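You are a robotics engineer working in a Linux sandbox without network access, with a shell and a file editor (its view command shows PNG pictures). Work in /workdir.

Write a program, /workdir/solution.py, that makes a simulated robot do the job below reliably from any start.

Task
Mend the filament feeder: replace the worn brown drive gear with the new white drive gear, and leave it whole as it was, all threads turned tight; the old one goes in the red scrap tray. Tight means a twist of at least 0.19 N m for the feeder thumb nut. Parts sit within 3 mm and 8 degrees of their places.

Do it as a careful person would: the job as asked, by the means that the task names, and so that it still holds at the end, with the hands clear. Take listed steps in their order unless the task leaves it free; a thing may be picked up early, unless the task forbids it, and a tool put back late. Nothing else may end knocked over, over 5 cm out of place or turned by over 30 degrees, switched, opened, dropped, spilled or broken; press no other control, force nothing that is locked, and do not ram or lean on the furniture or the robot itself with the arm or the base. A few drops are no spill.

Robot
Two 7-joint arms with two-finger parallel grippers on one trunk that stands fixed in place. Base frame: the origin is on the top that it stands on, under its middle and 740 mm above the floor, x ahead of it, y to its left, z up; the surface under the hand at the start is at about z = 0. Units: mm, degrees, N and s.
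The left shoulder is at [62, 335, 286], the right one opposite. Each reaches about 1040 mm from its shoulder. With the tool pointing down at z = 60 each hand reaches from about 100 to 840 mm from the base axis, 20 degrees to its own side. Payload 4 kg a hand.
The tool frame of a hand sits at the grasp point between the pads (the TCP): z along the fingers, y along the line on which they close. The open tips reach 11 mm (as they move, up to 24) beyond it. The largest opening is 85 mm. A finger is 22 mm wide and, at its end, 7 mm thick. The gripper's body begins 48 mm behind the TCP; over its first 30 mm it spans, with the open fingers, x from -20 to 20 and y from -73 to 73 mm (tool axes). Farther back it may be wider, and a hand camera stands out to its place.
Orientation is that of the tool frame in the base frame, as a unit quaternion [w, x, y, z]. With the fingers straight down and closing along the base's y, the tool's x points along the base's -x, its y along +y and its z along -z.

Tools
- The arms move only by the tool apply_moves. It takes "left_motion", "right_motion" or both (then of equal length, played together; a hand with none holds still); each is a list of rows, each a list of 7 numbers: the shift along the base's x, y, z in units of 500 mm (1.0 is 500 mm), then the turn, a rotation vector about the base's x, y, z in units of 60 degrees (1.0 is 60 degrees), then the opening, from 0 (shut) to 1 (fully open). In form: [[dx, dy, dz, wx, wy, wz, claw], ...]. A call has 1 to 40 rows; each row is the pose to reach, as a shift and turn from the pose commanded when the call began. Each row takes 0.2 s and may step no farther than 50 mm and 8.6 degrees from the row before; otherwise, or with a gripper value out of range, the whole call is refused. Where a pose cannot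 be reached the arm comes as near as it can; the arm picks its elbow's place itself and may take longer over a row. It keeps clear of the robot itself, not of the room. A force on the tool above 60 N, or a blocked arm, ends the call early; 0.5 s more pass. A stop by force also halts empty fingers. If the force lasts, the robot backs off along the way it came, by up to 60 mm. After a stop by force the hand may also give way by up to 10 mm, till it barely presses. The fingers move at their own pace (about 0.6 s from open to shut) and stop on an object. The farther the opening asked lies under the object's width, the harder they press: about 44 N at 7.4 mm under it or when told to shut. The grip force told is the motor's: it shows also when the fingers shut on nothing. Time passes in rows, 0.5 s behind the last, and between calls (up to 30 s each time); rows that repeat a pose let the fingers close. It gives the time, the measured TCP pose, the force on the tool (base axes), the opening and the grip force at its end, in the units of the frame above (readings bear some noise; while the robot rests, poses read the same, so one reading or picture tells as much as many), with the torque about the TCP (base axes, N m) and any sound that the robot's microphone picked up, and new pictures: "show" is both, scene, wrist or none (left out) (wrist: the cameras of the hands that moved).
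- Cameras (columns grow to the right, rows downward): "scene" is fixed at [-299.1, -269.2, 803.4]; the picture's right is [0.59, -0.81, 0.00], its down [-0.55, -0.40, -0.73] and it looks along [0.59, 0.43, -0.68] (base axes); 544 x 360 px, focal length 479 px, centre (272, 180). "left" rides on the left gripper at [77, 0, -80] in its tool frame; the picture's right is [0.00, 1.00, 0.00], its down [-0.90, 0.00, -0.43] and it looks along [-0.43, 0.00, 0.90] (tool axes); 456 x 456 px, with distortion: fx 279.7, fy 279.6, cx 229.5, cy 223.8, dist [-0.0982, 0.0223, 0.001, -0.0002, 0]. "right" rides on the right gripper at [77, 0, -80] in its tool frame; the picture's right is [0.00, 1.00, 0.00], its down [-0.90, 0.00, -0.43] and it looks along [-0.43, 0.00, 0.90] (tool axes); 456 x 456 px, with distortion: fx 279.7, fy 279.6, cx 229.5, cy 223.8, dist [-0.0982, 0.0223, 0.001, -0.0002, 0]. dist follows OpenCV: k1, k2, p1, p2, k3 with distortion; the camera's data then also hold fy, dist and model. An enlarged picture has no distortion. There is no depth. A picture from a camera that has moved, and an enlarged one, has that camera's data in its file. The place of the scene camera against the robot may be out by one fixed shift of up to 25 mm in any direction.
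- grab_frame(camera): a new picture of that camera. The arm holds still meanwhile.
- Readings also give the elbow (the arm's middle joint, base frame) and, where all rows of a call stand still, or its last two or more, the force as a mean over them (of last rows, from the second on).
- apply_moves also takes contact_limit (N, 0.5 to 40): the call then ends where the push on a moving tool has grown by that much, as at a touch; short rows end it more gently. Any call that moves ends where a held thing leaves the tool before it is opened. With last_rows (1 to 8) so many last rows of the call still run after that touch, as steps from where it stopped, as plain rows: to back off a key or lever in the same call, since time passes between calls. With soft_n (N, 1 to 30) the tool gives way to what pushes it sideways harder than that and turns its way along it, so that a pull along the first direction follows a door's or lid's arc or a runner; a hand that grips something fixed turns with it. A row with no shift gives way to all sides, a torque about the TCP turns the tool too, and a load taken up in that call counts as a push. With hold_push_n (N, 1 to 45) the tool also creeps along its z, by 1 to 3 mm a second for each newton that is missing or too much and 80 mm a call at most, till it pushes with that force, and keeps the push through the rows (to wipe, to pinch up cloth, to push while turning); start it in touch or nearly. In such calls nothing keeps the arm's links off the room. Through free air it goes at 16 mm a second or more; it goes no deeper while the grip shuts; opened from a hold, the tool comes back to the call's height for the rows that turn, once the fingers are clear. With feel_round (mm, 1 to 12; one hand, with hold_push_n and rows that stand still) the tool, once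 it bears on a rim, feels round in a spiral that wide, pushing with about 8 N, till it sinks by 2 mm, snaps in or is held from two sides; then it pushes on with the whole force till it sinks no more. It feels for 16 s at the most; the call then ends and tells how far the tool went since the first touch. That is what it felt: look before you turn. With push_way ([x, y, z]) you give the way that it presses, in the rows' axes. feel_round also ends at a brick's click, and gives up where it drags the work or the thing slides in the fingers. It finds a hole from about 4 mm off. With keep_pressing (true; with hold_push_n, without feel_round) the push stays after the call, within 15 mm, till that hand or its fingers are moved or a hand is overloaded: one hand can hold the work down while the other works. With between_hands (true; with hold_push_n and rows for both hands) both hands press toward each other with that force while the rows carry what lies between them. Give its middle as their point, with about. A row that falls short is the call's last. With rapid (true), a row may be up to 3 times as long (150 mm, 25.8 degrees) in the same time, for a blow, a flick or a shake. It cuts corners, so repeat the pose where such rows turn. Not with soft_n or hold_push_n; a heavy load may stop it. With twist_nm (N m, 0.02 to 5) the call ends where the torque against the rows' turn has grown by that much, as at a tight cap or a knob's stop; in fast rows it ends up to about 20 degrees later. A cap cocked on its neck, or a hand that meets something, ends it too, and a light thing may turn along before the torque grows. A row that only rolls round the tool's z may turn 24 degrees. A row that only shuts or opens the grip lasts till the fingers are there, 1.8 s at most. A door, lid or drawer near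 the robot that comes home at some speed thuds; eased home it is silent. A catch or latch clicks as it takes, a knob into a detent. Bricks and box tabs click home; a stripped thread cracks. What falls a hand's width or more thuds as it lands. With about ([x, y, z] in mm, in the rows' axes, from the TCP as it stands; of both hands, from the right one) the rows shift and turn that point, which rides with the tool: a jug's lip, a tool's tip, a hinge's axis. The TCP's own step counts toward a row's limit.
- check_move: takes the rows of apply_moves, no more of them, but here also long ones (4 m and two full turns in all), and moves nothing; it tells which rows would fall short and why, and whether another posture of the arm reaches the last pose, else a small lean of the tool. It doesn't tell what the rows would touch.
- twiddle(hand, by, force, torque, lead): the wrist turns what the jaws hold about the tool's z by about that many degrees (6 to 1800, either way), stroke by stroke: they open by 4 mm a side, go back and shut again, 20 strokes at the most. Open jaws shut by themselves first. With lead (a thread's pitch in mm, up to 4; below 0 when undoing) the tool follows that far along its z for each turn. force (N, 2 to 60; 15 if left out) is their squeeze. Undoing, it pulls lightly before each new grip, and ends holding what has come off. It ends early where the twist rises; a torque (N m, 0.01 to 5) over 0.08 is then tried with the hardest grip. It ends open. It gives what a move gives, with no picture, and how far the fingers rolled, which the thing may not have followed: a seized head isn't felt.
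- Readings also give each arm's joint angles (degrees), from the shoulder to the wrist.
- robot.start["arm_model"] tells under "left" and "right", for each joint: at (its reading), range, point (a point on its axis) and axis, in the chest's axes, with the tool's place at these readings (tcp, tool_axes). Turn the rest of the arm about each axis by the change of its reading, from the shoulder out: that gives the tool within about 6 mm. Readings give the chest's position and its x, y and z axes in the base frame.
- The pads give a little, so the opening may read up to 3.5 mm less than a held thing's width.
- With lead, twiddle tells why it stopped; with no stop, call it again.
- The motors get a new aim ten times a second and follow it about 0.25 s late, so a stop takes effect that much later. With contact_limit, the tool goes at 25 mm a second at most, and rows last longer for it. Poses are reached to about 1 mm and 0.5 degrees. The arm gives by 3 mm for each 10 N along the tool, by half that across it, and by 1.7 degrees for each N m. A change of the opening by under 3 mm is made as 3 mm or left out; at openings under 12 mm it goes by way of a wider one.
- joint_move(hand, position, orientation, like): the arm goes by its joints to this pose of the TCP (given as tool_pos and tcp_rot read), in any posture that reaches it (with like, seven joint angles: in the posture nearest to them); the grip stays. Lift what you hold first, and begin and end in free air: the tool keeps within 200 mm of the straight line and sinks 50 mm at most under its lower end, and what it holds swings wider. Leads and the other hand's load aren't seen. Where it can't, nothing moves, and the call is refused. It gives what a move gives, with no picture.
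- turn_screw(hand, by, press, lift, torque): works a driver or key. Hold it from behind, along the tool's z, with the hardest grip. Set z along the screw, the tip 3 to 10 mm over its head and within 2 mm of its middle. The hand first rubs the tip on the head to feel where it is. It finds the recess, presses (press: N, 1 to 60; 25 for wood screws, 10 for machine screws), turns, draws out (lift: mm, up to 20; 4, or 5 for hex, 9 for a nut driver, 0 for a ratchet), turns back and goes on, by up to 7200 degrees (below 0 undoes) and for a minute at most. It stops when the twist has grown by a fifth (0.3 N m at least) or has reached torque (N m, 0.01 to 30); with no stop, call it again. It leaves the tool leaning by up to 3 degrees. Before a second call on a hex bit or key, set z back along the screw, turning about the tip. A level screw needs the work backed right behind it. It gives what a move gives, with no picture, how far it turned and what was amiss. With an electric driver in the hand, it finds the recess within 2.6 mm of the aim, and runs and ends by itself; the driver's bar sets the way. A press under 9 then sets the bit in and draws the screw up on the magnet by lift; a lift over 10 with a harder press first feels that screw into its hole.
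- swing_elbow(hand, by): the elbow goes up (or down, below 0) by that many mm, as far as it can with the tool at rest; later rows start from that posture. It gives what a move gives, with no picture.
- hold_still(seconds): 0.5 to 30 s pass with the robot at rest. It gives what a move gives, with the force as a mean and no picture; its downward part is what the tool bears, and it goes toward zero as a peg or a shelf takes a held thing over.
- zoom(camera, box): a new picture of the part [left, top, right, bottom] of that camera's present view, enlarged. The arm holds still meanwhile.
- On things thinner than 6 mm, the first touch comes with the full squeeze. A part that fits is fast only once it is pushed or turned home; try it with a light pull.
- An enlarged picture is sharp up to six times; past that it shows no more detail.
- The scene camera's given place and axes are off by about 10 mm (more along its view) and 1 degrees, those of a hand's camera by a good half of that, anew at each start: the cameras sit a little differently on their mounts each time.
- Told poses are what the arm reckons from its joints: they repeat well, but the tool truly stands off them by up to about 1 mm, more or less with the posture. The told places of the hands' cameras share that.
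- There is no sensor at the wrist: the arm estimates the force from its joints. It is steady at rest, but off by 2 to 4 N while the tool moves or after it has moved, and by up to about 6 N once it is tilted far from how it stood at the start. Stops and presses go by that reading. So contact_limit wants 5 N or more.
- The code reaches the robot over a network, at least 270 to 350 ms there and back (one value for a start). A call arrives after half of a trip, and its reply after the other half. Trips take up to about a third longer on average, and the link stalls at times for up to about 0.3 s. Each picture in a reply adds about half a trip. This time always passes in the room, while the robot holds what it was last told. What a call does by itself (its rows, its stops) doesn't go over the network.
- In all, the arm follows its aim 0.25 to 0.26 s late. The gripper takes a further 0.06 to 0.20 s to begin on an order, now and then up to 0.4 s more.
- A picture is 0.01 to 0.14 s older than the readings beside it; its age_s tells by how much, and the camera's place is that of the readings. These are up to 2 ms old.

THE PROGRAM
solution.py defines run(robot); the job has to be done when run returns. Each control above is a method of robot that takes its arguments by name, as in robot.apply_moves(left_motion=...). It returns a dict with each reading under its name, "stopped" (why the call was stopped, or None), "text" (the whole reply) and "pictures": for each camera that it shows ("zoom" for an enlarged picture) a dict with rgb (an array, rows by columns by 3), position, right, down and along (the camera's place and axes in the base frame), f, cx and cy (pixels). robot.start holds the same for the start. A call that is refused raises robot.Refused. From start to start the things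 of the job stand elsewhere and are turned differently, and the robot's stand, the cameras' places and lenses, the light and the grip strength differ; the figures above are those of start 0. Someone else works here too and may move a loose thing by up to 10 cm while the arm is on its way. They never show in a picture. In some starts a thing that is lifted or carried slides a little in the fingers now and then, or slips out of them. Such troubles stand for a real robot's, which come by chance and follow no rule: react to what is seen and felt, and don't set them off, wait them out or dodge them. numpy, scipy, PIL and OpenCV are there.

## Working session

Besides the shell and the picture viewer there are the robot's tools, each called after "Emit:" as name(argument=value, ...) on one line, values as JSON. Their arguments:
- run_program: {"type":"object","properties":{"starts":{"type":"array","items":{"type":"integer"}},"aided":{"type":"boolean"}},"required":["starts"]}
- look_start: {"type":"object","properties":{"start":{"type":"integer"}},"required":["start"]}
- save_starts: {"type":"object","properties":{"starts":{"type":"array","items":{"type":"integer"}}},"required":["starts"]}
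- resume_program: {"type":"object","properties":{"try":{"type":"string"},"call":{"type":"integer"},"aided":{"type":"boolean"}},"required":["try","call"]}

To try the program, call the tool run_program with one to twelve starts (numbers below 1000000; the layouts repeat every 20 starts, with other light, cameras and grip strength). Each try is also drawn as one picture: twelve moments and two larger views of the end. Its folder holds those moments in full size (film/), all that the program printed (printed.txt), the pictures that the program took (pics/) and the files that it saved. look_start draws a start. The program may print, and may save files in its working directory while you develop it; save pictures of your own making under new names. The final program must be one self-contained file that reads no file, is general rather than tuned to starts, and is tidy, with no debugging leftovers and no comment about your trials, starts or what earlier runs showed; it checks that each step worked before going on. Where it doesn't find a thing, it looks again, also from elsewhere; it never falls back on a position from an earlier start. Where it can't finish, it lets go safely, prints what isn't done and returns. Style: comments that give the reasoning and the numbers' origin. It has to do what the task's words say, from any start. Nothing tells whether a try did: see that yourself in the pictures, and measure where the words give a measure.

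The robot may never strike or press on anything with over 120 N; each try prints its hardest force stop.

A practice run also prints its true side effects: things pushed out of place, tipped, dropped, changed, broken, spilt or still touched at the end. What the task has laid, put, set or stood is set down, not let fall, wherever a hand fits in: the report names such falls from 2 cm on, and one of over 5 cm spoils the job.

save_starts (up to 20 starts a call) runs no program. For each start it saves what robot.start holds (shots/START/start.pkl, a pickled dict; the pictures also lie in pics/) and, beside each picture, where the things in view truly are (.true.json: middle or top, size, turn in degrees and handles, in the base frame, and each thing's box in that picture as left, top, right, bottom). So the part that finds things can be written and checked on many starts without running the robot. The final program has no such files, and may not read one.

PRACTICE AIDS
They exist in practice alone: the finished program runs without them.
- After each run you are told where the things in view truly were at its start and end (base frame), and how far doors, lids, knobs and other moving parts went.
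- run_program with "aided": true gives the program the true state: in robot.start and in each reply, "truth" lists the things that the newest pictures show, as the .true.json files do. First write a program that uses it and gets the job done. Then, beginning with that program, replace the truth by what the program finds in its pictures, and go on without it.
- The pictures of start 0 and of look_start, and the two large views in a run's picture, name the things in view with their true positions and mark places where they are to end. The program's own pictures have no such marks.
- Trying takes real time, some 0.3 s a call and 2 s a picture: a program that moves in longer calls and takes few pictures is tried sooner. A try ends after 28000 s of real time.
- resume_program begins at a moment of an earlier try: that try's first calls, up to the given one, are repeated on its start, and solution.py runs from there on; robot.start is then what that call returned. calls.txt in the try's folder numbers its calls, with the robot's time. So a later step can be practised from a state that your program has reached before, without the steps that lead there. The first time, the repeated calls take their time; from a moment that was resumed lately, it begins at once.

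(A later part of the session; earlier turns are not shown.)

```bash
cd /workdir; cat src/e_bench.py src/f_arm.py
```

```text
# ---------------------------------------------------------------------------
# The bench from above: colours, free table, and how high things stand
# ---------------------------------------------------------------------------

class Grid:
    """Level cells over a part of the bench: rows along x, columns along y."""

    def __init__(self, low, high, step):
        self.low, self.step = np.array(low[:2], float), step
        xs, ys = (np.arange(low[k], high[k] + step / 2, step) for k in range(2))
        self.shape = (len(xs), len(ys))
        self.cells = lattice(xs, ys, [0]).reshape(*self.shape, 3)

    def index(self, points):
        cell = np.rint((np.asarray(points)[..., :2] - self.low) / self.step).astype(int)
        return tuple(np.clip(cell[..., k], 0, self.shape[k] - 1) for k in range(2))

    def flatten(self, view, image, z):
        """An image of this view as it would look from straight above, for things at height z (one for all cells, or one each)."""
        return sample(image, view.project(self.cells + np.multiply.outer(z, UP)))

    def disc(self, centre, radius):
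        return np.hypot(self.cells[..., 0] - centre[0], self.cells[..., 1] - centre[1]) <= radius

    def box(self, centre, angle, length, width):
        local = (self.cells - at_height(centre, 0)) @ turn('z', angle)
        return (abs(local[..., 0]) <= length / 2) & (abs(local[..., 1]) <= width / 2)


# All that the arm can get at in front of the robot, and a hand's width round it.
BENCH = Grid((-100, -620), (760, 620), 2.0)
# Over the leaflet on its stand (266 mm), the tallest thing on the bench.
TALL = 280

# Hue and its tolerance (degrees), least and most saturation. The bounds leave
# room for the light's colour cast.
HUES = {'red': (-3, 14, 0.5, 1.0), 'orange': (19, 10, 0.55, 1.0), 'yellow': (44, 12, 0.45, 1.0),
        'brown': (27, 12, 0.33, 0.68), 'dark red': (0, 18, 0.35, 1.0)}


def coloured(view, colour):
    """For each pixel, from 0 to 1, whether it has this colour."""
    hue, saturation, value = np.moveaxis(cv2.cvtColor(view.rgb.astype(np.float32) / 255, cv2.COLOR_RGB2HSV), -1, 0)
    if colour in HUES:
        middle, spread, least, most = HUES[colour]
        return ((abs(wrap(hue - middle)) <= spread) & (saturation >= least) & (saturation <= most)
                & (value > 0.15)).astype(np.float32)
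    # Black and white go by the grey table, which fills most of any picture's lighter half.
    share = value / np.percentile(value, 65)
    ramp = (share - 0.95) / 0.3 if colour == 'white' else (0.75 - share) / 0.25
    return (np.clip(ramp, 0, 1) * (saturation < 0.35)).astype(np.float32)


def bare_table(view):
    """The pixels that show table: the largest stretch that no sharp edge crosses."""
    dx, dy = view.gradients()
    slope = np.sqrt((dx * dx + dy * dy).mean(2))
    # The table's grain and the camera's noise set the median; outlines stand well over it.
    floor = max(0.7, np.median(slope))
    labels, _ = ndimage.label(slope > 2.6 * floor, np.ones((3, 3)))
    edges = np.isin(labels, labels[slope > 5.5 * floor])
    # Edges are widened by 5 pixels to seal their gaps, and the table then gets 4 of them back.
    labels, _ = ndimage.label(ndimage.distance_transform_edt(~edges) > 5)
    table = labels == 1 + np.bincount(labels.ravel())[1:].argmax()
    return (ndimage.distance_transform_edt(~table) <= 4).astype(np.float32)


def carve(views):
    """How high anything can stand in each cell of the bench.

    Where a view sees table through a point in the air, that point is empty. What
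    no view has seen through counts as tall.
    """
    coarse = Grid(BENCH.low, BENCH.cells[-1, -1], 2 * BENCH.step)
    tables = [bare_table(view) for view in views]
    heights = np.full(coarse.shape, TALL, np.float32)
    unseen = np.ones(coarse.shape, bool)
    for z in range(0, TALL, 10):
        points = coarse.cells[unseen] + z * UP
        votes = np.sum([sample(table, view.project(points)) > 0.5 for view, table in zip(views, tables)], 0)
        # One view alone may miss a flat grey thing, so bare table takes two.
        empty = votes >= (2 if z == 0 else 1)
        heights[coarse.index(points[empty])] = z
        unseen[coarse.index(points[empty])] = False
    return heights[coarse.index(BENCH.cells)]


def rectangles(view, colour, z, length, width):
    """Centre and heading of each patch of this colour that has about this size at height z."""
    mask = BENCH.flatten(view, coloured(view, colour), z) > 0.5
    # Closing bridges what stands on the patch, such as the wheel on the cover.
    labels, _ = ndimage.label(cv2.morphologyEx(mask.astype(np.uint8), cv2.MORPH_CLOSE, np.ones((7, 7))))
    for label in np.flatnonzero(np.bincount(labels.ravel())[1:] * BENCH.step ** 2 > 0.4 * length * width) + 1:
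        centre, sides, angle = cv2.minAreaRect(BENCH.cells[labels == label][:, :2].astype(np.float32))
        # A seen side wall makes a patch larger, a blurred rim smaller.
        if -14 < max(sides) - length < 24 and -10 < min(sides) - width < 28:
            yield at_height(centre, 0), angle + (90 if sides[1] > sides[0] else 0)


def patches(views, colour, radius, z, weights):
    """Places, the likeliest first, where a patch of this colour and radius stands out at the cells' heights z."""
    size = round(1.6 * radius / BENCH.step) | 1
    scores = []
    for view in views:
        mask = BENCH.flatten(view, coloured(view, colour), z) * weights
        inner, outer = cv2.blur(mask, (size, size)), cv2.blur(mask, (2 * size + 1, 2 * size + 1))
        scores.append(np.maximum(inner - outer, 0))
    # Two views must agree where there are two, which fades what lies at other heights.
    score = np.sort(scores, 0)[-2:].mean(0)
    peaks = (score == ndimage.maximum_filter(score, size + 2)) & (score > 0.05)
    return (BENCH.cells[peaks] + np.outer(z[peaks], UP))[np.argsort(-score[peaks])]


# ---------------------------------------------------------------------------
# The arm and its camera
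# ---------------------------------------------------------------------------

class Trouble(Exception):
    """A step went wrong; a fresh look and another try may mend it."""


class OutOfReach(Trouble):
    """The arm fell short of a pose."""


WIDEST = 85.0
# Rows take 0.2 s: steps in mm a row.
FREE_STEP, CARRY_STEP, SLOW_STEP = 45.0, 28.0, 4.0
# The force reading is off by up to 4 N in motion, so a touch is told from 6.5 N.
TOUCH = 6.5


def posture(bearing, lean=0.0):
    """The tool's axes, fingers down: the camera toward `bearing`, the wrist leaning that way by `lean`."""
    return turn('z', bearing - 180) @ turn('y', -lean) @ np.diag([-1.0, 1.0, -1.0])


def finger_reach(opening):
    """How far the tips stand beyond the TCP; measured by touching the table."""
    return float(np.interp(opening, [32, 40, 60, WIDEST], [24, 23, 19.5, 11]))


def hand_points(opening):
    """Points on the hand's underside, in tool axes."""
    half, tips = opening / 2, finger_reach(opening)

    def slab(x_low, x_high, y_low, y_high, z):
        xs = np.linspace(x_low, x_high, 2 + int((x_high - x_low) / 5))
        ys = np.linspace(y_low, y_high, 2 + int((y_high - y_low) / 5))
        return lattice(xs, np.r_[ys, -ys], [z])

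    return np.vstack([
        slab(-11, 11, half, half + 8, tips), slab(-12, 12, half, half + 16, tips - 12),  # fingers
        slab(-16, 16, half, half + 32, tips - 35), slab(-20, 20, 0, min(half + 48, 73), -36),  # their links
        slab(-60, 45, 0, 40, -75), slab(45, 110, 0, 20, -66),  # body and camera
        *(ring(58, z).points for z in (-130, -200, -280))])  # wrist


class Arm:
    """One arm, steered by position, bearing and lean from its measured pose."""

    def __init__(self, robot, side):
        self.robot, self.side, self.reading = robot, side, robot.start
        self.foot = np.add(robot.start['chest position'], robot.start['arm_model'][side]['point'][0])
        self.opening = WIDEST
        self.heard = ''

    def read(self, name):
        return np.array(self.reading[f'{self.side}_{name}'], float)

    @property
    def position(self):
        return self.read('tool_pos')

    @property
    def rotation(self):
        return Rotation.from_quat(np.roll(self.read('tcp_rot'), -1)).as_matrix()

    @property
    def width(self):
        return float(self.read('gripper_width'))

    @property
    def bearing(self):
        """Counted on past a full turn as the wrist is: joint 7 is about the bearing less the arm's heading."""
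        wrist = heading(self.position - self.foot) + self.read('joint angles')[6]
        return wrist + wrap(heading(self.rotation[:, 1]) + 90 - wrist)

    @property
    def lean(self):
        local = posture(self.bearing).T @ self.rotation[:, 2]
        return -math.degrees(math.atan2(local[0], local[2]))

    def unwound(self, bearing, position):
        """This bearing within the wrist's range at `position`, or None near the range's ends (175)."""
        ahead = heading(position - self.foot)
        return ahead + wrap(bearing - ahead) if abs(wrap(bearing - ahead)) < 165 else None

    def call(self, control, **arguments):
        self.reading = getattr(self.robot, control)(**arguments)
        self.heard += ' '.join(line for line in self.reading['text'].splitlines() if line.startswith('heard'))
        return self.reading

    def rows(self, poses):
        """Rows for a list of (position, bearing, lean)."""
        rows = []
        for position, bearing, lean in poses:
            turned = to_vector(posture(bearing, lean) @ self.rotation.T)
            if abs(turned[2] - (bearing - self.bearing)) > 180:
                # Past half a turn the shortest rotation vector points the wrong way round.
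                turned *= 1 - 360 / np.linalg.norm(turned)
            rows.append([*map(float, (position - self.position) / 500), *map(float, turned / 60), self.opening / WIDEST])
        return rows

    @staticmethod
    def between(start, end, step, turn_step):
        """Poses from after `start` up to `end`."""
        count = math.ceil(max(np.linalg.norm(end[0] - start[0]) / step, 1e-3,
                              math.hypot(end[1] - start[1], end[2] - start[2]) / turn_step))
        return [tuple(a + (b - a) * k / count for a, b in zip(start, end)) for k in range(1, count + 1)]

    @property
    def pose(self):
        return self.position, self.bearing, self.lean

    def play(self, rows, **options):
        """Runs rows; tells whether a touch that was asked for ended them."""
        stopped = self.call('apply_moves', **{f'{self.side}_motion': rows}, **options)['stopped']
        if stopped and 'as much as was asked' not in stopped:
            raise Trouble(stopped)
        return bool(stopped)

    def move(self, position, bearing=None, lean=None, step=FREE_STEP, tolerance=1.5):
        """Goes straight to a pose.

        After a push the commanded pose lies deeper than the measured one, and an
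        unreachable pose is missed silently, so the move is repeated until it holds.
        """
        goal = (np.asarray(position, float), self.bearing if bearing is None else bearing,
                self.lean if lean is None else lean)
        arrivals = 0
        while arrivals < 3:
            poses = self.between(self.pose, goal, step, 7.5)
            # A row's turn is a rotation vector, so a call stays under half a turn.
            count = 20 if abs(goal[1] - self.bearing) > 150 else 40
            before = self.pose
            self.play(self.rows(poses[:count]))
            stuck = np.linalg.norm(self.position - before[0]) < 5 and abs(self.bearing - before[1]) < 5
            arrivals += len(poses) <= count or stuck
            miss = np.linalg.norm(self.position - goal[0])
            twist = np.linalg.norm(to_vector(posture(*goal[1:]) @ self.rotation.T))
            if miss <= tolerance and twist <= tolerance:
                return
        if max(miss, twist) > max(tolerance, 2.0):
            raise OutOfReach(f'the {self.side} hand stays {miss:.0f} mm and {twist:.0f} degrees short of its aim')

    def rise(self, z, step=FREE_STEP):
        """Goes up to a height; straight up as far as the arm's reach allows."""
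        try:
            if z > self.position[2] + 1:
                self.move(at_height(self.position, z), step=step)
        except OutOfReach:
            # Low down it is a lean that ends the reach. Higher up, over all but the leaflet, the hand may also
            # come in to between 300 and 520 mm from the arm's foot, where it reaches every height.
            span = gap(self.position, self.foot)
            share = np.clip(span, 300, 520) / span if self.position[2] > 150 else 1.0
            self.move(at_height(self.foot + share * (self.position - self.foot), z), lean=0.0, step=step)

    def feel(self, position, bearing=None, lean=None, limit=TOUCH, step=3.0):
        """Goes slowly toward a pose until something is touched; tells whether it was."""
        goal = (position, self.bearing if bearing is None else bearing, self.lean if lean is None else lean)
        step = max(step, np.linalg.norm(position - self.position) / 39)
        return self.play(self.rows(self.between(self.pose, goal, step, 2.0)), contact_limit=limit)

    def nudge(self, shift):
        """Shifts the commanded pose, so that the pull on something that holds adds up from call to call."""
        self.play([[*map(float, shift / 500), 0.0, 0.0, 0.0, self.opening / WIDEST]] * 2)

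    def push(self, force, seconds):
        self.play([[0.0] * 6 + [self.opening / WIDEST]] * round(5 * seconds), hold_push_n=force)

    def set_fingers(self, opening):
        self.opening = opening
        self.play([[0.0] * 6 + [opening / WIDEST]] * 2)

    def tidy_elbow(self):
        """Brings the elbow back up once it has wandered aside (joint 3), before a joint runs into its end."""
        if abs(self.read('joint angles')[2]) > 50:
            self.call('swing_elbow', hand=self.side, by=200)

    def can_go(self, waypoints):
        """Whether the arm follows these poses from where it is."""
        poses = [self.pose]
        for waypoint in waypoints:
            poses += self.between(poses[-1], waypoint, 150, 45)
        return 'every row is in reach' in self.robot.check_move(**{f'{self.side}_motion': self.rows(poses[1:])})['text']

    def twiddle(self, **arguments):
        """Gives the reason why it stopped; empty if it ran on to its end."""
        reading = self.call('twiddle', hand=self.side, **arguments)
        self.opening = 0.0 if self.read('grasp_force') > 5 else self.width
        return ' '.join([line for line in reading['text'].splitlines() if line.startswith('stopped')])


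class Camera:
    """The camera on an arm's hand."""

    def __init__(self, arm):
        self.arm, self.mount = arm, np.zeros(6)
        first = View(arm.reading['pictures'][arm.side], self.mount)
        self.data = first.picture
        self.offset, self.axes = (first.position - arm.position) @ arm.rotation, arm.rotation.T @ first.told_axes

    def whole(self):
        return View(self.arm.robot.grab_frame(camera=self.arm.side)['pictures'][self.arm.side], self.mount)

    def close(self, points, margin):
        """An enlarged picture of these points, with `margin` mm round them."""
        # The arm creeps by half a millimetre after a move; picture and reading have to agree.
        self.arm.call('hold_still', seconds=0.5)
        points = np.reshape(points, (-1, 3))
        right, down, along = (self.arm.rotation @ self.axes).T
        now = View(dict(self.data, position=self.arm.position + self.arm.rotation @ self.offset,
                        right=right, down=down, along=along), self.mount)
        pixels, side = now.project(points), min(now.rgb.shape[:2])
        low, high = pixels.min(0), pixels.max(0)
        # Past six times an enlargement shows no more.
        size = int(np.clip((high - low).max() + 2 * margin / now.pixel_size(points.mean(0)), side / 5, side))
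        left, top = (int(corner) for corner in np.clip((low + high - size) / 2, 0, side - size))
        reply = self.arm.robot.zoom(camera=self.arm.side, box=[left, top, left + size, top + size])
        return View(reply['pictures']['zoom'], self.mount)
```

```bash
cd /workdir; cat src/g_workplace.py src/h_handling.py
```

```text
# ---------------------------------------------------------------------------
# The workplace: what stands where, how to get there, and how to find things
# ---------------------------------------------------------------------------

# A wire model on its thing matches 0.45 to 0.85; on anything else it stays under this.
MATCHED = 0.36
# How high a small thing that is no part of the job may stand; the spare gear's peg is 18 mm.
SMALL = 20.0


class Workplace:
    """The right arm, with what it has seen of the bench."""

    def __init__(self, robot):
        self.arm, self.other_arm = Arm(robot, 'right'), Arm(robot, 'left')
        self.camera = Camera(self.arm)
        self.fixed = np.zeros(BENCH.shape, np.float32)
        self.feeder_place, self.feeder_heading = None, None
        self.things = []
        # The part in the fingers, and its foot and axes in tool axes.
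        self.held, self.hold_position, self.hold_rotation = None, None, None
        self.lean_error = 0.0

    def on_feeder(self, station, z):
        return self.feeder_place + turn('z', self.feeder_heading) @ [station, 0, z]

    # ----- Room for the hand -----

    def chart(self, views):
        """Draws the height map of all that stays where it is."""
        fixed = carve(views)
        # The views cannot see behind the feeder, the tray and the robot; their real shapes stand in for that.
        feet = (self.arm.foot, self.other_arm.foot, np.zeros(3))
        known = BENCH.box(self.feeder_place, self.feeder_heading, 270, 180) | (BENCH.cells[..., 0] < 70)
        for foot in feet:
            known |= BENCH.disc(foot, 130)
        for view in views:
            for centre, angle in rectangles(view, 'red', TRAY.height, *TRAY.boxes[0][:2]):
                known |= BENCH.box(centre, angle, 180, 160)
        # Nor can they tell how high a small thing is. Under 130 mm across, it only marks the table as taken.
        cores = ndimage.distance_transform_edt((fixed > 0) & ~known) * BENCH.step > 65
        low = known | (ndimage.distance_transform_edt(~cores) * BENCH.step > 100)
        fixed[low] = np.minimum(fixed[low], 1)
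        for foot in feet:
            fixed[BENCH.disc(foot, 48)] = TALL
        for length, width, top in FEEDER_BOXES:
            stamp(fixed, BENCH.box(self.feeder_place, self.feeder_heading, length, width), top)
        for station, radius, top in FEEDER_POSTS:
            stamp(fixed, BENCH.disc(self.on_feeder(station, 0), radius), top)
        self.fixed = fixed

    def heights(self, margin, without=None):
        """The height map with the loose things in it, each widened by `margin`."""
        heights = self.fixed.copy()
        for thing in self.things:
            if thing.position is not None and thing not in (without, self.held):
                for cells, top in footprints(thing):
                    stamp(heights, cells, top)
        size = 2 * round(margin / BENCH.step) + 1
        return cv2.dilate(heights, cv2.getStructuringElement(cv2.MORPH_ELLIPSE, (size, size)))

    def underside(self, opening, loaded=True):
        """Points of the hand, and of what it holds, in tool axes."""
        points = hand_points(self.arm.width if self.held else opening)
        if self.held and loaded:
            points = np.vstack([points, self.held.shape.bulk() @ self.hold_rotation.T + self.hold_position])
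        return points

    @staticmethod
    def headroom(heights, points, pose):
        points = points @ posture(*pose[1:]).T + pose[0]
        return float((points[:, 2] - heights[BENCH.index(points)]).min())

    def route(self, goal, opening, heights):
        """Up, across and down to a pose, crossing 10 mm over whatever is on the way."""
        start, points = self.arm.pose, self.underside(max(opening, self.arm.opening))
        level = self.arm.between((at_height(start[0], 0), *start[1:]), (at_height(goal[0], 0), *goal[1:]), 10, 6)
        cruise = 10 - min(self.headroom(heights, points, pose) for pose in level)
        return [(at_height(pose[0], max(cruise, pose[0][2])), *pose[1:]) for pose in (start, goal)] + [goal]

    def travel(self, goals, opening=0.0, without=None, above=0.0):
        """Goes to `above` mm over the first of these poses that has room and is in reach, and gives that pose.

        Only the hand needs room there: what it holds is meant to touch.
        """
        tight, loose = self.heights(2, without), np.maximum(self.heights(10), SMALL)
        points, detours = self.underside(opening, loaded=False), []

        def routes():
            for position, bearing, lean in goals:
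                goal = (position, self.arm.unwound(bearing, position), lean)
                if goal[1] is not None and self.headroom(tight, points, goal) > -0.5:
                    way = self.route((position + above * UP, *goal[1:]), opening, loose) + [goal]
                    # 190 mm clears the feeder with any load; a higher way is a last resort.
                    if way[1][0][2] <= max(190, position[2] + above + 1):
                        yield way
                    else:
                        detours.append(way)
            yield from sorted(detours, key=lambda way: way[1][0][2])

        step = CARRY_STEP if self.held else FREE_STEP
        if abs(self.arm.lean) > 20:
            # Leaning far over, the arm has little reach to spare.
            upright = self.route((self.arm.position + 30 * UP, self.arm.bearing, 0.0), opening, loose)[1]
            self.arm.rise(upright[0][2], step)
            self.arm.move(self.arm.position, lean=0.0, step=step)
        self.arm.tidy_elbow()
        way = next((way for way in routes() if self.arm.can_go(way)), None)
        if way is None:
            raise Trouble('the hand has no room there or does not reach')
        self.arm.rise(way[0][0][2], step)
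        if not self.held:
            self.arm.opening = opening
        self.arm.move(*way[1], step=step)
        if way[1][0][2] > way[2][0][2] + 1:
            self.arm.move(*way[2], step=step)
        return way[3]

    def bearings(self, first=None):
        """Bearings all round, the nearest to `first` first; along the feeder if none is given."""
        first = self.feeder_heading if first is None else first
        return [first + turned for turned in sorted(range(-180, 180, 30), key=abs)]

    # ----- Looking -----

    def look_down_on(self, point, distance, aside=0.0, bearings=None):
        """Brings the camera over a point, `aside` mm past it, as near to `distance` as there is room."""
        opening = self.arm.opening if self.held else WIDEST
        self.travel(((point + (distance + higher) * UP - posture(bearing) @ (self.camera.offset - [aside, 0, 0]),
                      bearing, 0.0) for higher in (0, 40, 100, 200) for bearing in bearings or self.bearings()),
                    opening)

    def survey(self, second_round=False):
        """Pictures of the whole bench, with the hand and its load over the tallest thing."""
        if not self.held:
            self.arm.opening = WIDEST
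        self.arm.rise(TALL + 50)
        # Looking away from the robot, then back at it from farther out, all within the 600 mm that the
        # upright hand reaches with ease at this height. The fingers hide each picture's lower corners.
        stops = [(340, -380, 130), (310, -160, 170), (270, 40, 180), (240, 225, 180),
                 (380, 160, 20), (410, -80, 10), (420, -330, 0)]
        views = []
        for x, y, bearing in stops:
            position = np.array([x, y, TALL + 50.0]) + second_round * np.array([35, -45, 0])
            pose = (position, self.arm.unwound(bearing, position), 0.0)
            self.arm.tidy_elbow()
            if pose[1] is not None and self.arm.can_go([pose]):
                self.arm.move(*pose)
                views.append(self.camera.whole())
        return views

    def find_feeder(self):
        """Finds the feeder, and with it how the camera sits on its mount."""
        for second_round in (False, True):
            views, guesses = self.survey(second_round), []
            for view in views:
                yellow = coloured(view, 'yellow')
                # The wheel tells the cover's two ends apart; the pictures on the leaflet are too small.
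                for centre, angle in rectangles(view, 'orange', 79, *COVER.boxes[0][:2]):
                    for turned in (angle, angle + 180):
                        rim = WHEEL_TOP.placed(centre, turn('z', turned)).points
                        share = sample(yellow, view.project((rim + rim.mean(0)) / 2)).mean()
                        # The steepest view has the least error from the heights.
                        if share > 0.5:
                            guesses.append((gap(centre, view.position), centre, turned))
            for _, place, turned in sorted(guesses, key=lambda guess: guess[0])[:2]:
                self.feeder_place, self.feeder_heading = place, wrap(turned)
                self.chart(views)
                if self.calibrate():
                    for view in views:
                        view.remount(self.camera.mount)
                    self.chart(views)
                    return views
        raise Trouble('the feeder was not found')

    def calibrate(self):
        """Fits the feeder's place and the camera's mount together.

        The told camera is off by about 6 mm, the parts need half a millimetre. The
        views differ in bearing, height and place so that no error can pass for another.
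        """
        guess = (self.feeder_place, turn('z', self.feeder_heading))
        views, sightings = [], []
        for station, z, turned in ((0, 250, 0), (50, 175, -10), (50, 175, -80), (0, 175, -150), (0, 250, -150),
                                   (-50, 175, -80), (-50, 175, 10)):
            try:
                self.travel([(self.on_feeder(station, z + higher), bearing, 0.0) for higher in (0, 50)
                             for bearing in self.bearings(self.feeder_heading + turned)[:5]], WIDEST)
            except Trouble:
                continue
            view = self.camera.close(CLOSED_FEEDER.placed(*guess).points, 18)
            views.append(view)
            # The whole feeder may show too large or turned; its small pieces are found one by one in spite of that.
            for piece in FEEDER_PIECES:
                wires = piece.placed(*guess)
                pixels = view.project(wires.points + view.search(wires, 22))
                if view.inside(pixels).mean() > 0.8:
                    sightings.append((view, piece.points[::6], pixels[::6]))
        if len(views) < 4:
            return False

        def placing(values):
            for view in views:
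                view.remount(values)
            return at_height(values[6:8], 0), turn('z', values[8])

        def model(values):
            placed = CLOSED_FEEDER.placed(*placing(values))
            return [(view, placed) for view in views]

        def misses(values):
            place, rotation = placing(values)
            return np.concatenate([(view.project(points @ rotation.T + place) - pixels).ravel() / 2
                                   for view, points, pixels in sightings] + [(values - start) / spread])

        start = np.r_[np.zeros(6), self.feeder_place[:2], self.feeder_heading]
        spread = np.array([6, 6, 10, 1, 1, 1, 15, 15, 5])
        rough = least_squares(misses, least_squares(misses, start, loss='soft_l1').x, loss='cauchy').x
        values = fit_edges(model, rough, spread, (7, 5, 4, 3, 2))
        # Over all views the true feeder matches by 0.55 and more.
        if np.mean([view.match(placed.only(view.inside(view.project(placed.points))))[0]
                    for view, placed in model(values)]) < 0.45:
            return False
        self.camera.mount = values[:6]
        self.feeder_place, self.feeder_heading = at_height(values[6:8], 0), values[8]
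        return True

    def has_colour(self, thing, view, position, rotation):
        """Whether the picture shows the thing's colour where the thing would be."""
        points = (0.75 * (thing.shape.bulk() - thing.shape.middle) + thing.shape.middle) @ rotation.T + position
        pixels = view.project(points)
        return sample(coloured(view, thing.colour), pixels[view.inside(pixels)]).sum() > 0.15 * len(points)

    def accept(self, thing, view, match, position, rotation):
        """Takes a fitted pose for the thing's if it matches and is not its twin's."""
        middle = position + rotation @ thing.shape.middle
        twins = [other for other in self.things if other is not thing and other.shape is thing.shape
                 and other.position is not None and np.linalg.norm(other.middle - middle) < 8]
        if match < MATCHED or twins or not self.has_colour(thing, view, position, rotation):
            return False
        thing.position, thing.rotation, thing.dropped = position, rotation, False
        return True

    def see_standing(self, thing, foot):
        """Looks from above whether the thing stands upright near this place."""
        shape = thing.shape
        top = foot + shape.height * UP
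        if shape.boxes:
            self.look_down_on(top, 230, aside=shape.radius - 45)
            view = self.camera.close(top, shape.radius + 30)
            # An oblong looks the same both ways round; it is taken to have turned the least.
            was = heading(thing.rotation[:, 0])
            guesses = [(centre + foot[2] * UP, was + wrap(angle - was, 180) + around(4.5, 1.5)) for centre, angle
                       in rectangles(view, thing.colour, top[2], *shape.boxes[0][:2])]
        else:
            self.look_down_on(top, 190)
            view = self.camera.close(top, shape.radius + 16)
            guesses = [(foot, heading(thing.rotation[:, 0]) + np.array(shape.spins()))]
        steps = around(10, 1.6 * view.pixel_size(top))
        for place, angles in guesses:
            _, position, rotation = best_pose(shape, view, place, [turn('z', angle) for angle in angles],
                                              lattice(steps, steps, [0]))
            if self.accept(thing, view, *fit_pose(shape, [view], position, rotation, [2, 2, 0.01, 0.01, 0.01, 5])):
                thing.mounted = False
                return True
        return False

    def see_lying(self, thing, foot):
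        """Looks from three sides whether the thing lies near this place, any way up and at any height."""
        shape, point, views = thing.shape, foot + thing.shape.middle, []
        distance = 150 + 1.5 * shape.radius
        for turned in (0, -120, 120):
            try:
                self.look_down_on(point, distance, aside=0.4 * distance,
                                  bearings=self.bearings(self.feeder_heading + turned)[:3])
            except Trouble:
                continue
            views.append(self.camera.close(point, shape.radius + 25))
        if len(views) < 2:
            return False
        match, position, rotation = any_pose(shape, views, point)
< truncated lines 284-337 >
...            if look(thing, place - raised * UP):
                        return True
                except Trouble:
                    continue
        return False

    def locate(self, thing):
        """Makes sure where a thing is: where it was left, else near there, else anywhere on the bench."""
        last, mounted = thing.position, thing.mounted
        if last is not None:
            if self.see_mounted(thing) if mounted else not thing.dropped and self.see_standing(thing, last):
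                return
            thing.position, thing.mounted, thing.dropped = None, False, thing.dropped or mounted
            views = []
            for bearing in (0, -120):
                self.look_down_on(at_height(last, 0), 330, aside=60, bearings=self.bearings(self.feeder_heading + bearing))
                views.append(self.camera.whole())
            if self.search(thing, views, last):
                return
        if not any(self.search(thing, self.survey(second_round), last) for second_round in (False, True)):
            raise Trouble(f'the {thing.name} was not found')


def stamp(heights, cells, top):
    heights[cells] = np.maximum(heights[cells], top)


def footprints(thing):
    """The cells that a loose thing covers, each lot with its top."""
    shape, foot = thing.shape, thing.position
    if thing.tipped:
        return [(BENCH.disc(thing.middle, shape.radius), thing.bulk()[:, 2].max())]
    # A drum is the solid core; flutes and teeth stand out to the thing's full radius.
    widest = max([radius for radius, _, _ in shape.drums], default=0)
    return ([(BENCH.box(foot, heading(thing.rotation[:, 0]), length, width), foot[2] + top)
             for length, width, top in shape.boxes]
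            + [(BENCH.disc(foot, shape.radius if radius == widest else radius), foot[2] + top)
               for radius, _, top in shape.drums])


# ---------------------------------------------------------------------------
# Holding and carrying
# ---------------------------------------------------------------------------

# Near the table the hand leans back till its body comes down to it, and forward till the camera does.
LEAN_BACK, LEAN_FORWARD = -64, 32


class Handling(Workplace):
    """Gripping, carrying and setting down."""

    def grip_poses(self, part):
        """Ways to grip a standing part, the best first. A small lean reaches closer to the arm's own foot."""
        angle = heading(part.rotation[:, 0])
        # In steps of 30 degrees from the feeder's heading the wheel's flutes always come back the same way.
        bearings = [angle, angle + 180] if part.shape.boxes else self.bearings()
        for lean in (0, 8, 16):
            tips = part.position + (part.tips + 11 * math.sin(math.radians(lean))) * UP
            for bearing in bearings:
                yield tips - finger_reach(part.width) * posture(bearing, lean)[:, 2], bearing, lean

    def righting_poses(self, part):
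        """Ways to grip a tipped part across its widest rim; those first from which the hand can turn it farthest."""
        radius, bottom, top = max(part.shape.drums)
        axis, tipped, floor = part.rotation[:, 2], tilt(part.rotation), part.bulk()[:, 2].min()
        centre = part.position + axis * (bottom + top) / 2
        # The bearing is toward the part's top, and the hand then leans back; or the other way round.
        ways = ([(heading(axis), LEAN_BACK), (heading(axis) + 180, LEAN_FORWARD)] if tipped < 170
                else [(bearing, LEAN_BACK) for bearing in self.bearings()])
        choices = [(min(tipped, (lean - end) * -np.sign(end)), bearing, lean)
                   for bearing, end in ways for lean in range(LEAN_BACK, LEAN_FORWARD + 1, 4)]
        for turned, bearing, lean in sorted(choices, key=lambda choice: (-choice[0], abs(choice[2]))):
            along = posture(bearing, lean)[:, 2]
            # The tips reach just past the rim's middle, and farther where they come across its flutes.
            tips = centre + along * (1 + radius / 6 * np.linalg.norm(np.cross(along, axis)))
            if turned > 0 and tips[2] - 11 * abs(math.sin(math.radians(lean))) > floor:
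                yield tips - finger_reach(part.span) * along, bearing, lean

    def reach_round(self, part):
        """Brings the open fingers round a part, from a side where nothing will hide it from the camera."""
        heights = self.heights(4, part)

        def hidden(pose):
            sight = np.linspace(part.middle, pose[0] + posture(*pose[1:]) @ self.camera.offset, 40)[8:]
            return (sight[:, 2] < heights[BENCH.index(sight)]).any()

        poses = (self.righting_poses(part) if part.tipped and part.shape.drums
                 else sorted(self.grip_poses(part), key=hidden))
        goal = self.travel(poses, min(part.span + 20, WIDEST), without=part,
                           above=max(np.ptp(part.bulk()[:, 2]), SMALL) + 6 - part.tips * (not part.tipped))
        self.lower(goal[0], f'the fingers met something before they were round the {part.name}')

    def lower(self, position, complaint):
        """Feels the way down to where nothing should be touched. A lone touch may be the reading's noise."""
        if self.arm.feel(position) and self.arm.feel(position) and self.arm.position[2] > position[2] + 1.5:
            raise Trouble(complaint)

    def grip(self, part):
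        """Shuts the fingers on a part and notes how it sits in them."""
        self.arm.set_fingers(0)
        if abs(self.arm.width - part.span) > 3.5:
            raise Trouble(f'the fingers did not get the {part.name}')
        self.held, self.lean_error = part, 0.0
        self.hold_position = (part.position - self.arm.position) @ self.arm.rotation
        self.hold_rotation = self.arm.rotation.T @ part.rotation
        # The fingers have squared it up and centred it between them.
        axis = self.hold_rotation[:, 2]
        self.hold_rotation = from_vector(np.degrees(np.cross(axis, axis * [1, 0, 1]))) @ self.hold_rotation
        self.hold_position[1] -= (self.hold_position + self.hold_rotation @ part.shape.middle)[1]
        if self.measure_hold(height_known=True) and part.mounted and part.position[2] < part.seat + 0.1:
            part.post.place, part.post.bearing = at_height(self.held_pose()[0], 0), self.arm.bearing
        # It still stands upright, so a lean of a degree or two in the picture is the measure's own.
        self.lean_error = np.clip(self.hold_lean - self.arm.lean, -2.5, 2.5)

    def held_pose(self):
        return self.arm.position + self.arm.rotation @ self.hold_position, self.arm.rotation @ self.hold_rotation

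    def has_slipped_out(self):
        return self.arm.width < self.held.width - 5

    def check_held(self):
        if self.has_slipped_out():
            raise Trouble(f'the {self.held.name} is no longer in the fingers')

    def measure_hold(self, height_known=False):
        """Looks how the part sits in the fingers; tells whether it could be made out.

        The slanted camera cannot tell a shift along the fingers from one across them.
        So what it shows is put down to a level shift while the part's height is known
        from what it stands on, and to sliding down while it hangs.
        """
        part, shape, axes = self.held, self.held.shape, turn('z', self.arm.bearing)
        self.check_held()
        position, rotation = self.held_pose()
        view = self.camera.close(shape.bulk() @ rotation.T + position, 10)
        # The arm has settled a little meanwhile.
        position, rotation = self.held_pose()
        along, across = around(7, 0.2), around(1.2, 0.2)
        shifts = (lattice(along, across, [0]) if height_known else lattice([0], across, along)) @ axes.T
        # Between flat pads a part may also swing about the line on which they close.
        spread = [2 if height_known else 0.01, 1, 0.01 if height_known else 2, 0.01, 3, 0.01 if shape.boxes else 10]
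        match = 0.0
        for swings in ([0], around(30, 4)):
            rotations = [from_vector(swing * axes[:, 1]) @ rotation @ turn('z', spin)
                         for swing in sorted(swings, key=abs) for spin in shape.spins()]
            fitted = fit_pose(shape, [view], *best_pose(shape, view, position, rotations, shifts)[1:], spread, axes)
            if fitted[0] > match + 0.03:
                match, best = fitted[0], fitted[1:]
            if match > shape.in_hand:
                break
        if match < 0.6 * shape.in_hand:
            return False
        self.hold_position = (best[0] - self.arm.position) @ self.arm.rotation
        self.hold_rotation = self.arm.rotation.T @ best[1]
        # The part is truly midway between the fingers: what shows off that is the camera's own error.
        self.camera.mount[0] -= np.clip(self.hold_position[1], -1, 1)
        self.hold_position[1] = 0.0
        return True

    @property
    def hold_lean(self):
        """The lean of the hand at which the held part is upright."""
        lean = math.degrees(math.atan2(-self.hold_rotation[0, 2], -self.hold_rotation[2, 2])) - self.lean_error
        # A part on its head could be turned either way; the hand has more room backward.
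        return lean - 360 if lean > 160 else lean

    def carrying_pose(self, foot, bearing, tipped=0.0):
        """The hand's pose that has the held part standing here, upright or `tipped` on an edge."""
        # A lean within the measure's own error is left out.
        lean = (self.hold_lean if abs(self.hold_lean) > 1.5 else 0.0) + tipped
        lowest = (self.held.shape.bulk() @ turn('y', tipped).T)[:, 2].min()
        return foot - lowest * UP - posture(bearing, lean) @ self.hold_position, bearing, lean

    def let_go(self):
        self.check_held()
        part, opening = self.held, min(self.held.span + 18, WIDEST)
        position, rotation = self.held_pose()
        part.position, part.rotation, self.held = position, turn('z', heading(rotation[:, 0])), None
        # Every part rocks back onto its foot from 20 degrees; from farther over it may settle any way.
        part.dropped = tilt(rotation) > 20
        self.arm.set_fingers(opening)

    def lift(self):
        """Draws the held part slowly off its post or the table."""
        part = self.held
        clear = part.post.top + 6 if part.mounted else part.position[2] + 10
        self.arm.rise(self.arm.position[2] + clear - self.held_pose()[0][2], SLOW_STEP)
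        part.mounted = False
        if not self.measure_hold() and not part.tipped:
            raise Trouble(f'the {part.name} does not sit in the fingers as it should')

    def pick_up(self, part):
        self.reach_round(part)
        self.grip(part)
        self.lift()

    def set_down(self, places):
        """Sets the held part down on the first of these places (foot, bearing, tipped) that the hand gets to."""
        part, origin = self.held, np.zeros(3)
        position, bearing, lean = self.travel(
            (self.carrying_pose(foot + 6 * UP, bearing, tipped) for foot, bearing, tipped in places), above=14)
        tipped = lean - self.carrying_pose(origin, bearing)[2]
        foot = position - self.carrying_pose(6 * UP, bearing, tipped)[0]
        self.measure_hold()
        touch_down, bearing, lean = self.carrying_pose(foot, bearing, tipped)
        self.arm.move(touch_down + 10 * UP, bearing, lean, step=10)
        self.lower(touch_down + 4 * UP, f'the place for the {part.name} is taken')
        if not self.arm.feel(touch_down - 7 * UP, step=2):
            raise Trouble(f'the {part.name} found nothing to stand on')
        self.let_go()
        part.position[2] = foot[2]

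    def free_places(self, part):
        """Places on the table with room for the part and the open fingers, the nearest first.

        A part that is held askew is brought as near to upright as the hand can lean.
        """
        room = ndimage.distance_transform_edt(self.heights(0, part) == 0) * BENCH.step
        loose, cells = self.heights(14, part), BENCH.cells[::5, ::5].reshape(-1, 3)
        reach = np.linalg.norm(cells[:, :2] - self.arm.foot[:2], axis=1)
        # The upright hand gets down to the table from 240 mm off the arm's foot outward; the
        # camera's look needs 77 mm more. The table's back edge lies just behind the robot.
        cells = cells[(room[BENCH.index(cells)] > 46) & (reach > 300) & (reach < 660) & (cells[:, 0] > 90)]
        cells = cells[np.argsort(np.linalg.norm(cells[:, :2] - self.arm.position[:2], axis=1))]
        points, bulk = hand_points(min(part.span + 20, WIDEST)), part.shape.bulk()
        farthest = np.clip(self.hold_lean, LEAN_BACK, LEAN_FORWARD)
        for lean in np.linspace(farthest, 0, 1 + int(abs(farthest) / 4)):
            tipped, given = lean - self.hold_lean, []
            # The part has to reach the table before the hand does.
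            if abs(lean) > 4 and self.headroom(0 * loose, hand_points(part.span), self.carrying_pose(0 * UP, 0, tipped)) < 0:
                continue
            for turns in ((0,), (-30, 30, -60, 60, -90, -120)):
                poses = [self.carrying_pose(2 * UP, self.feeder_heading + turned, tipped) for turned in turns]
                for foot in cells:
                    for offset, bearing, leaning in poses:
                        # An oblong part lies along the hand's bearing.
                        if (all(gap(foot, other) > 40 for other in given)
                                and room[BENCH.index(bulk @ turn('z', bearing).T + foot)].min() > 20
                                and self.arm.unwound(bearing, foot) is not None
                                and self.headroom(loose, points, (foot + offset, bearing, leaning)) > 0):
                            given.append(foot)
                            yield foot, bearing, tipped

    def put_aside(self):
        self.set_down(self.free_places(self.held))

    def stand_up(self, part):
        """Finds a part, and stands it on its foot if it has tipped over. From its head that takes two grips."""
        for _ in range(6):
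            self.locate(part)
            if not part.tipped:
                return
            self.pick_up(part)
            self.put_aside()
        raise Trouble(f'the {part.name} does not stand up')

    def free_hand(self):
        """Gets the hand empty and clear, setting down what it still holds."""
        part = self.held
        if part and self.has_slipped_out():
            part.position = at_height(self.held_pose()[0], 0)
            part.dropped, self.held = True, None
            part.mounted = gap(part.position, part.post.place) < 10
        elif part and part.mounted:
            self.let_go()
        elif part:
            self.arm.rise(self.arm.position[2] + 20, SLOW_STEP)
            self.put_aside()
        elif self.arm.opening < self.arm.width - 3:
            self.arm.set_fingers(min(self.arm.width + 15, WIDEST))
        self.arm.rise(min(self.arm.position[2] + 30, 170), 10)
```

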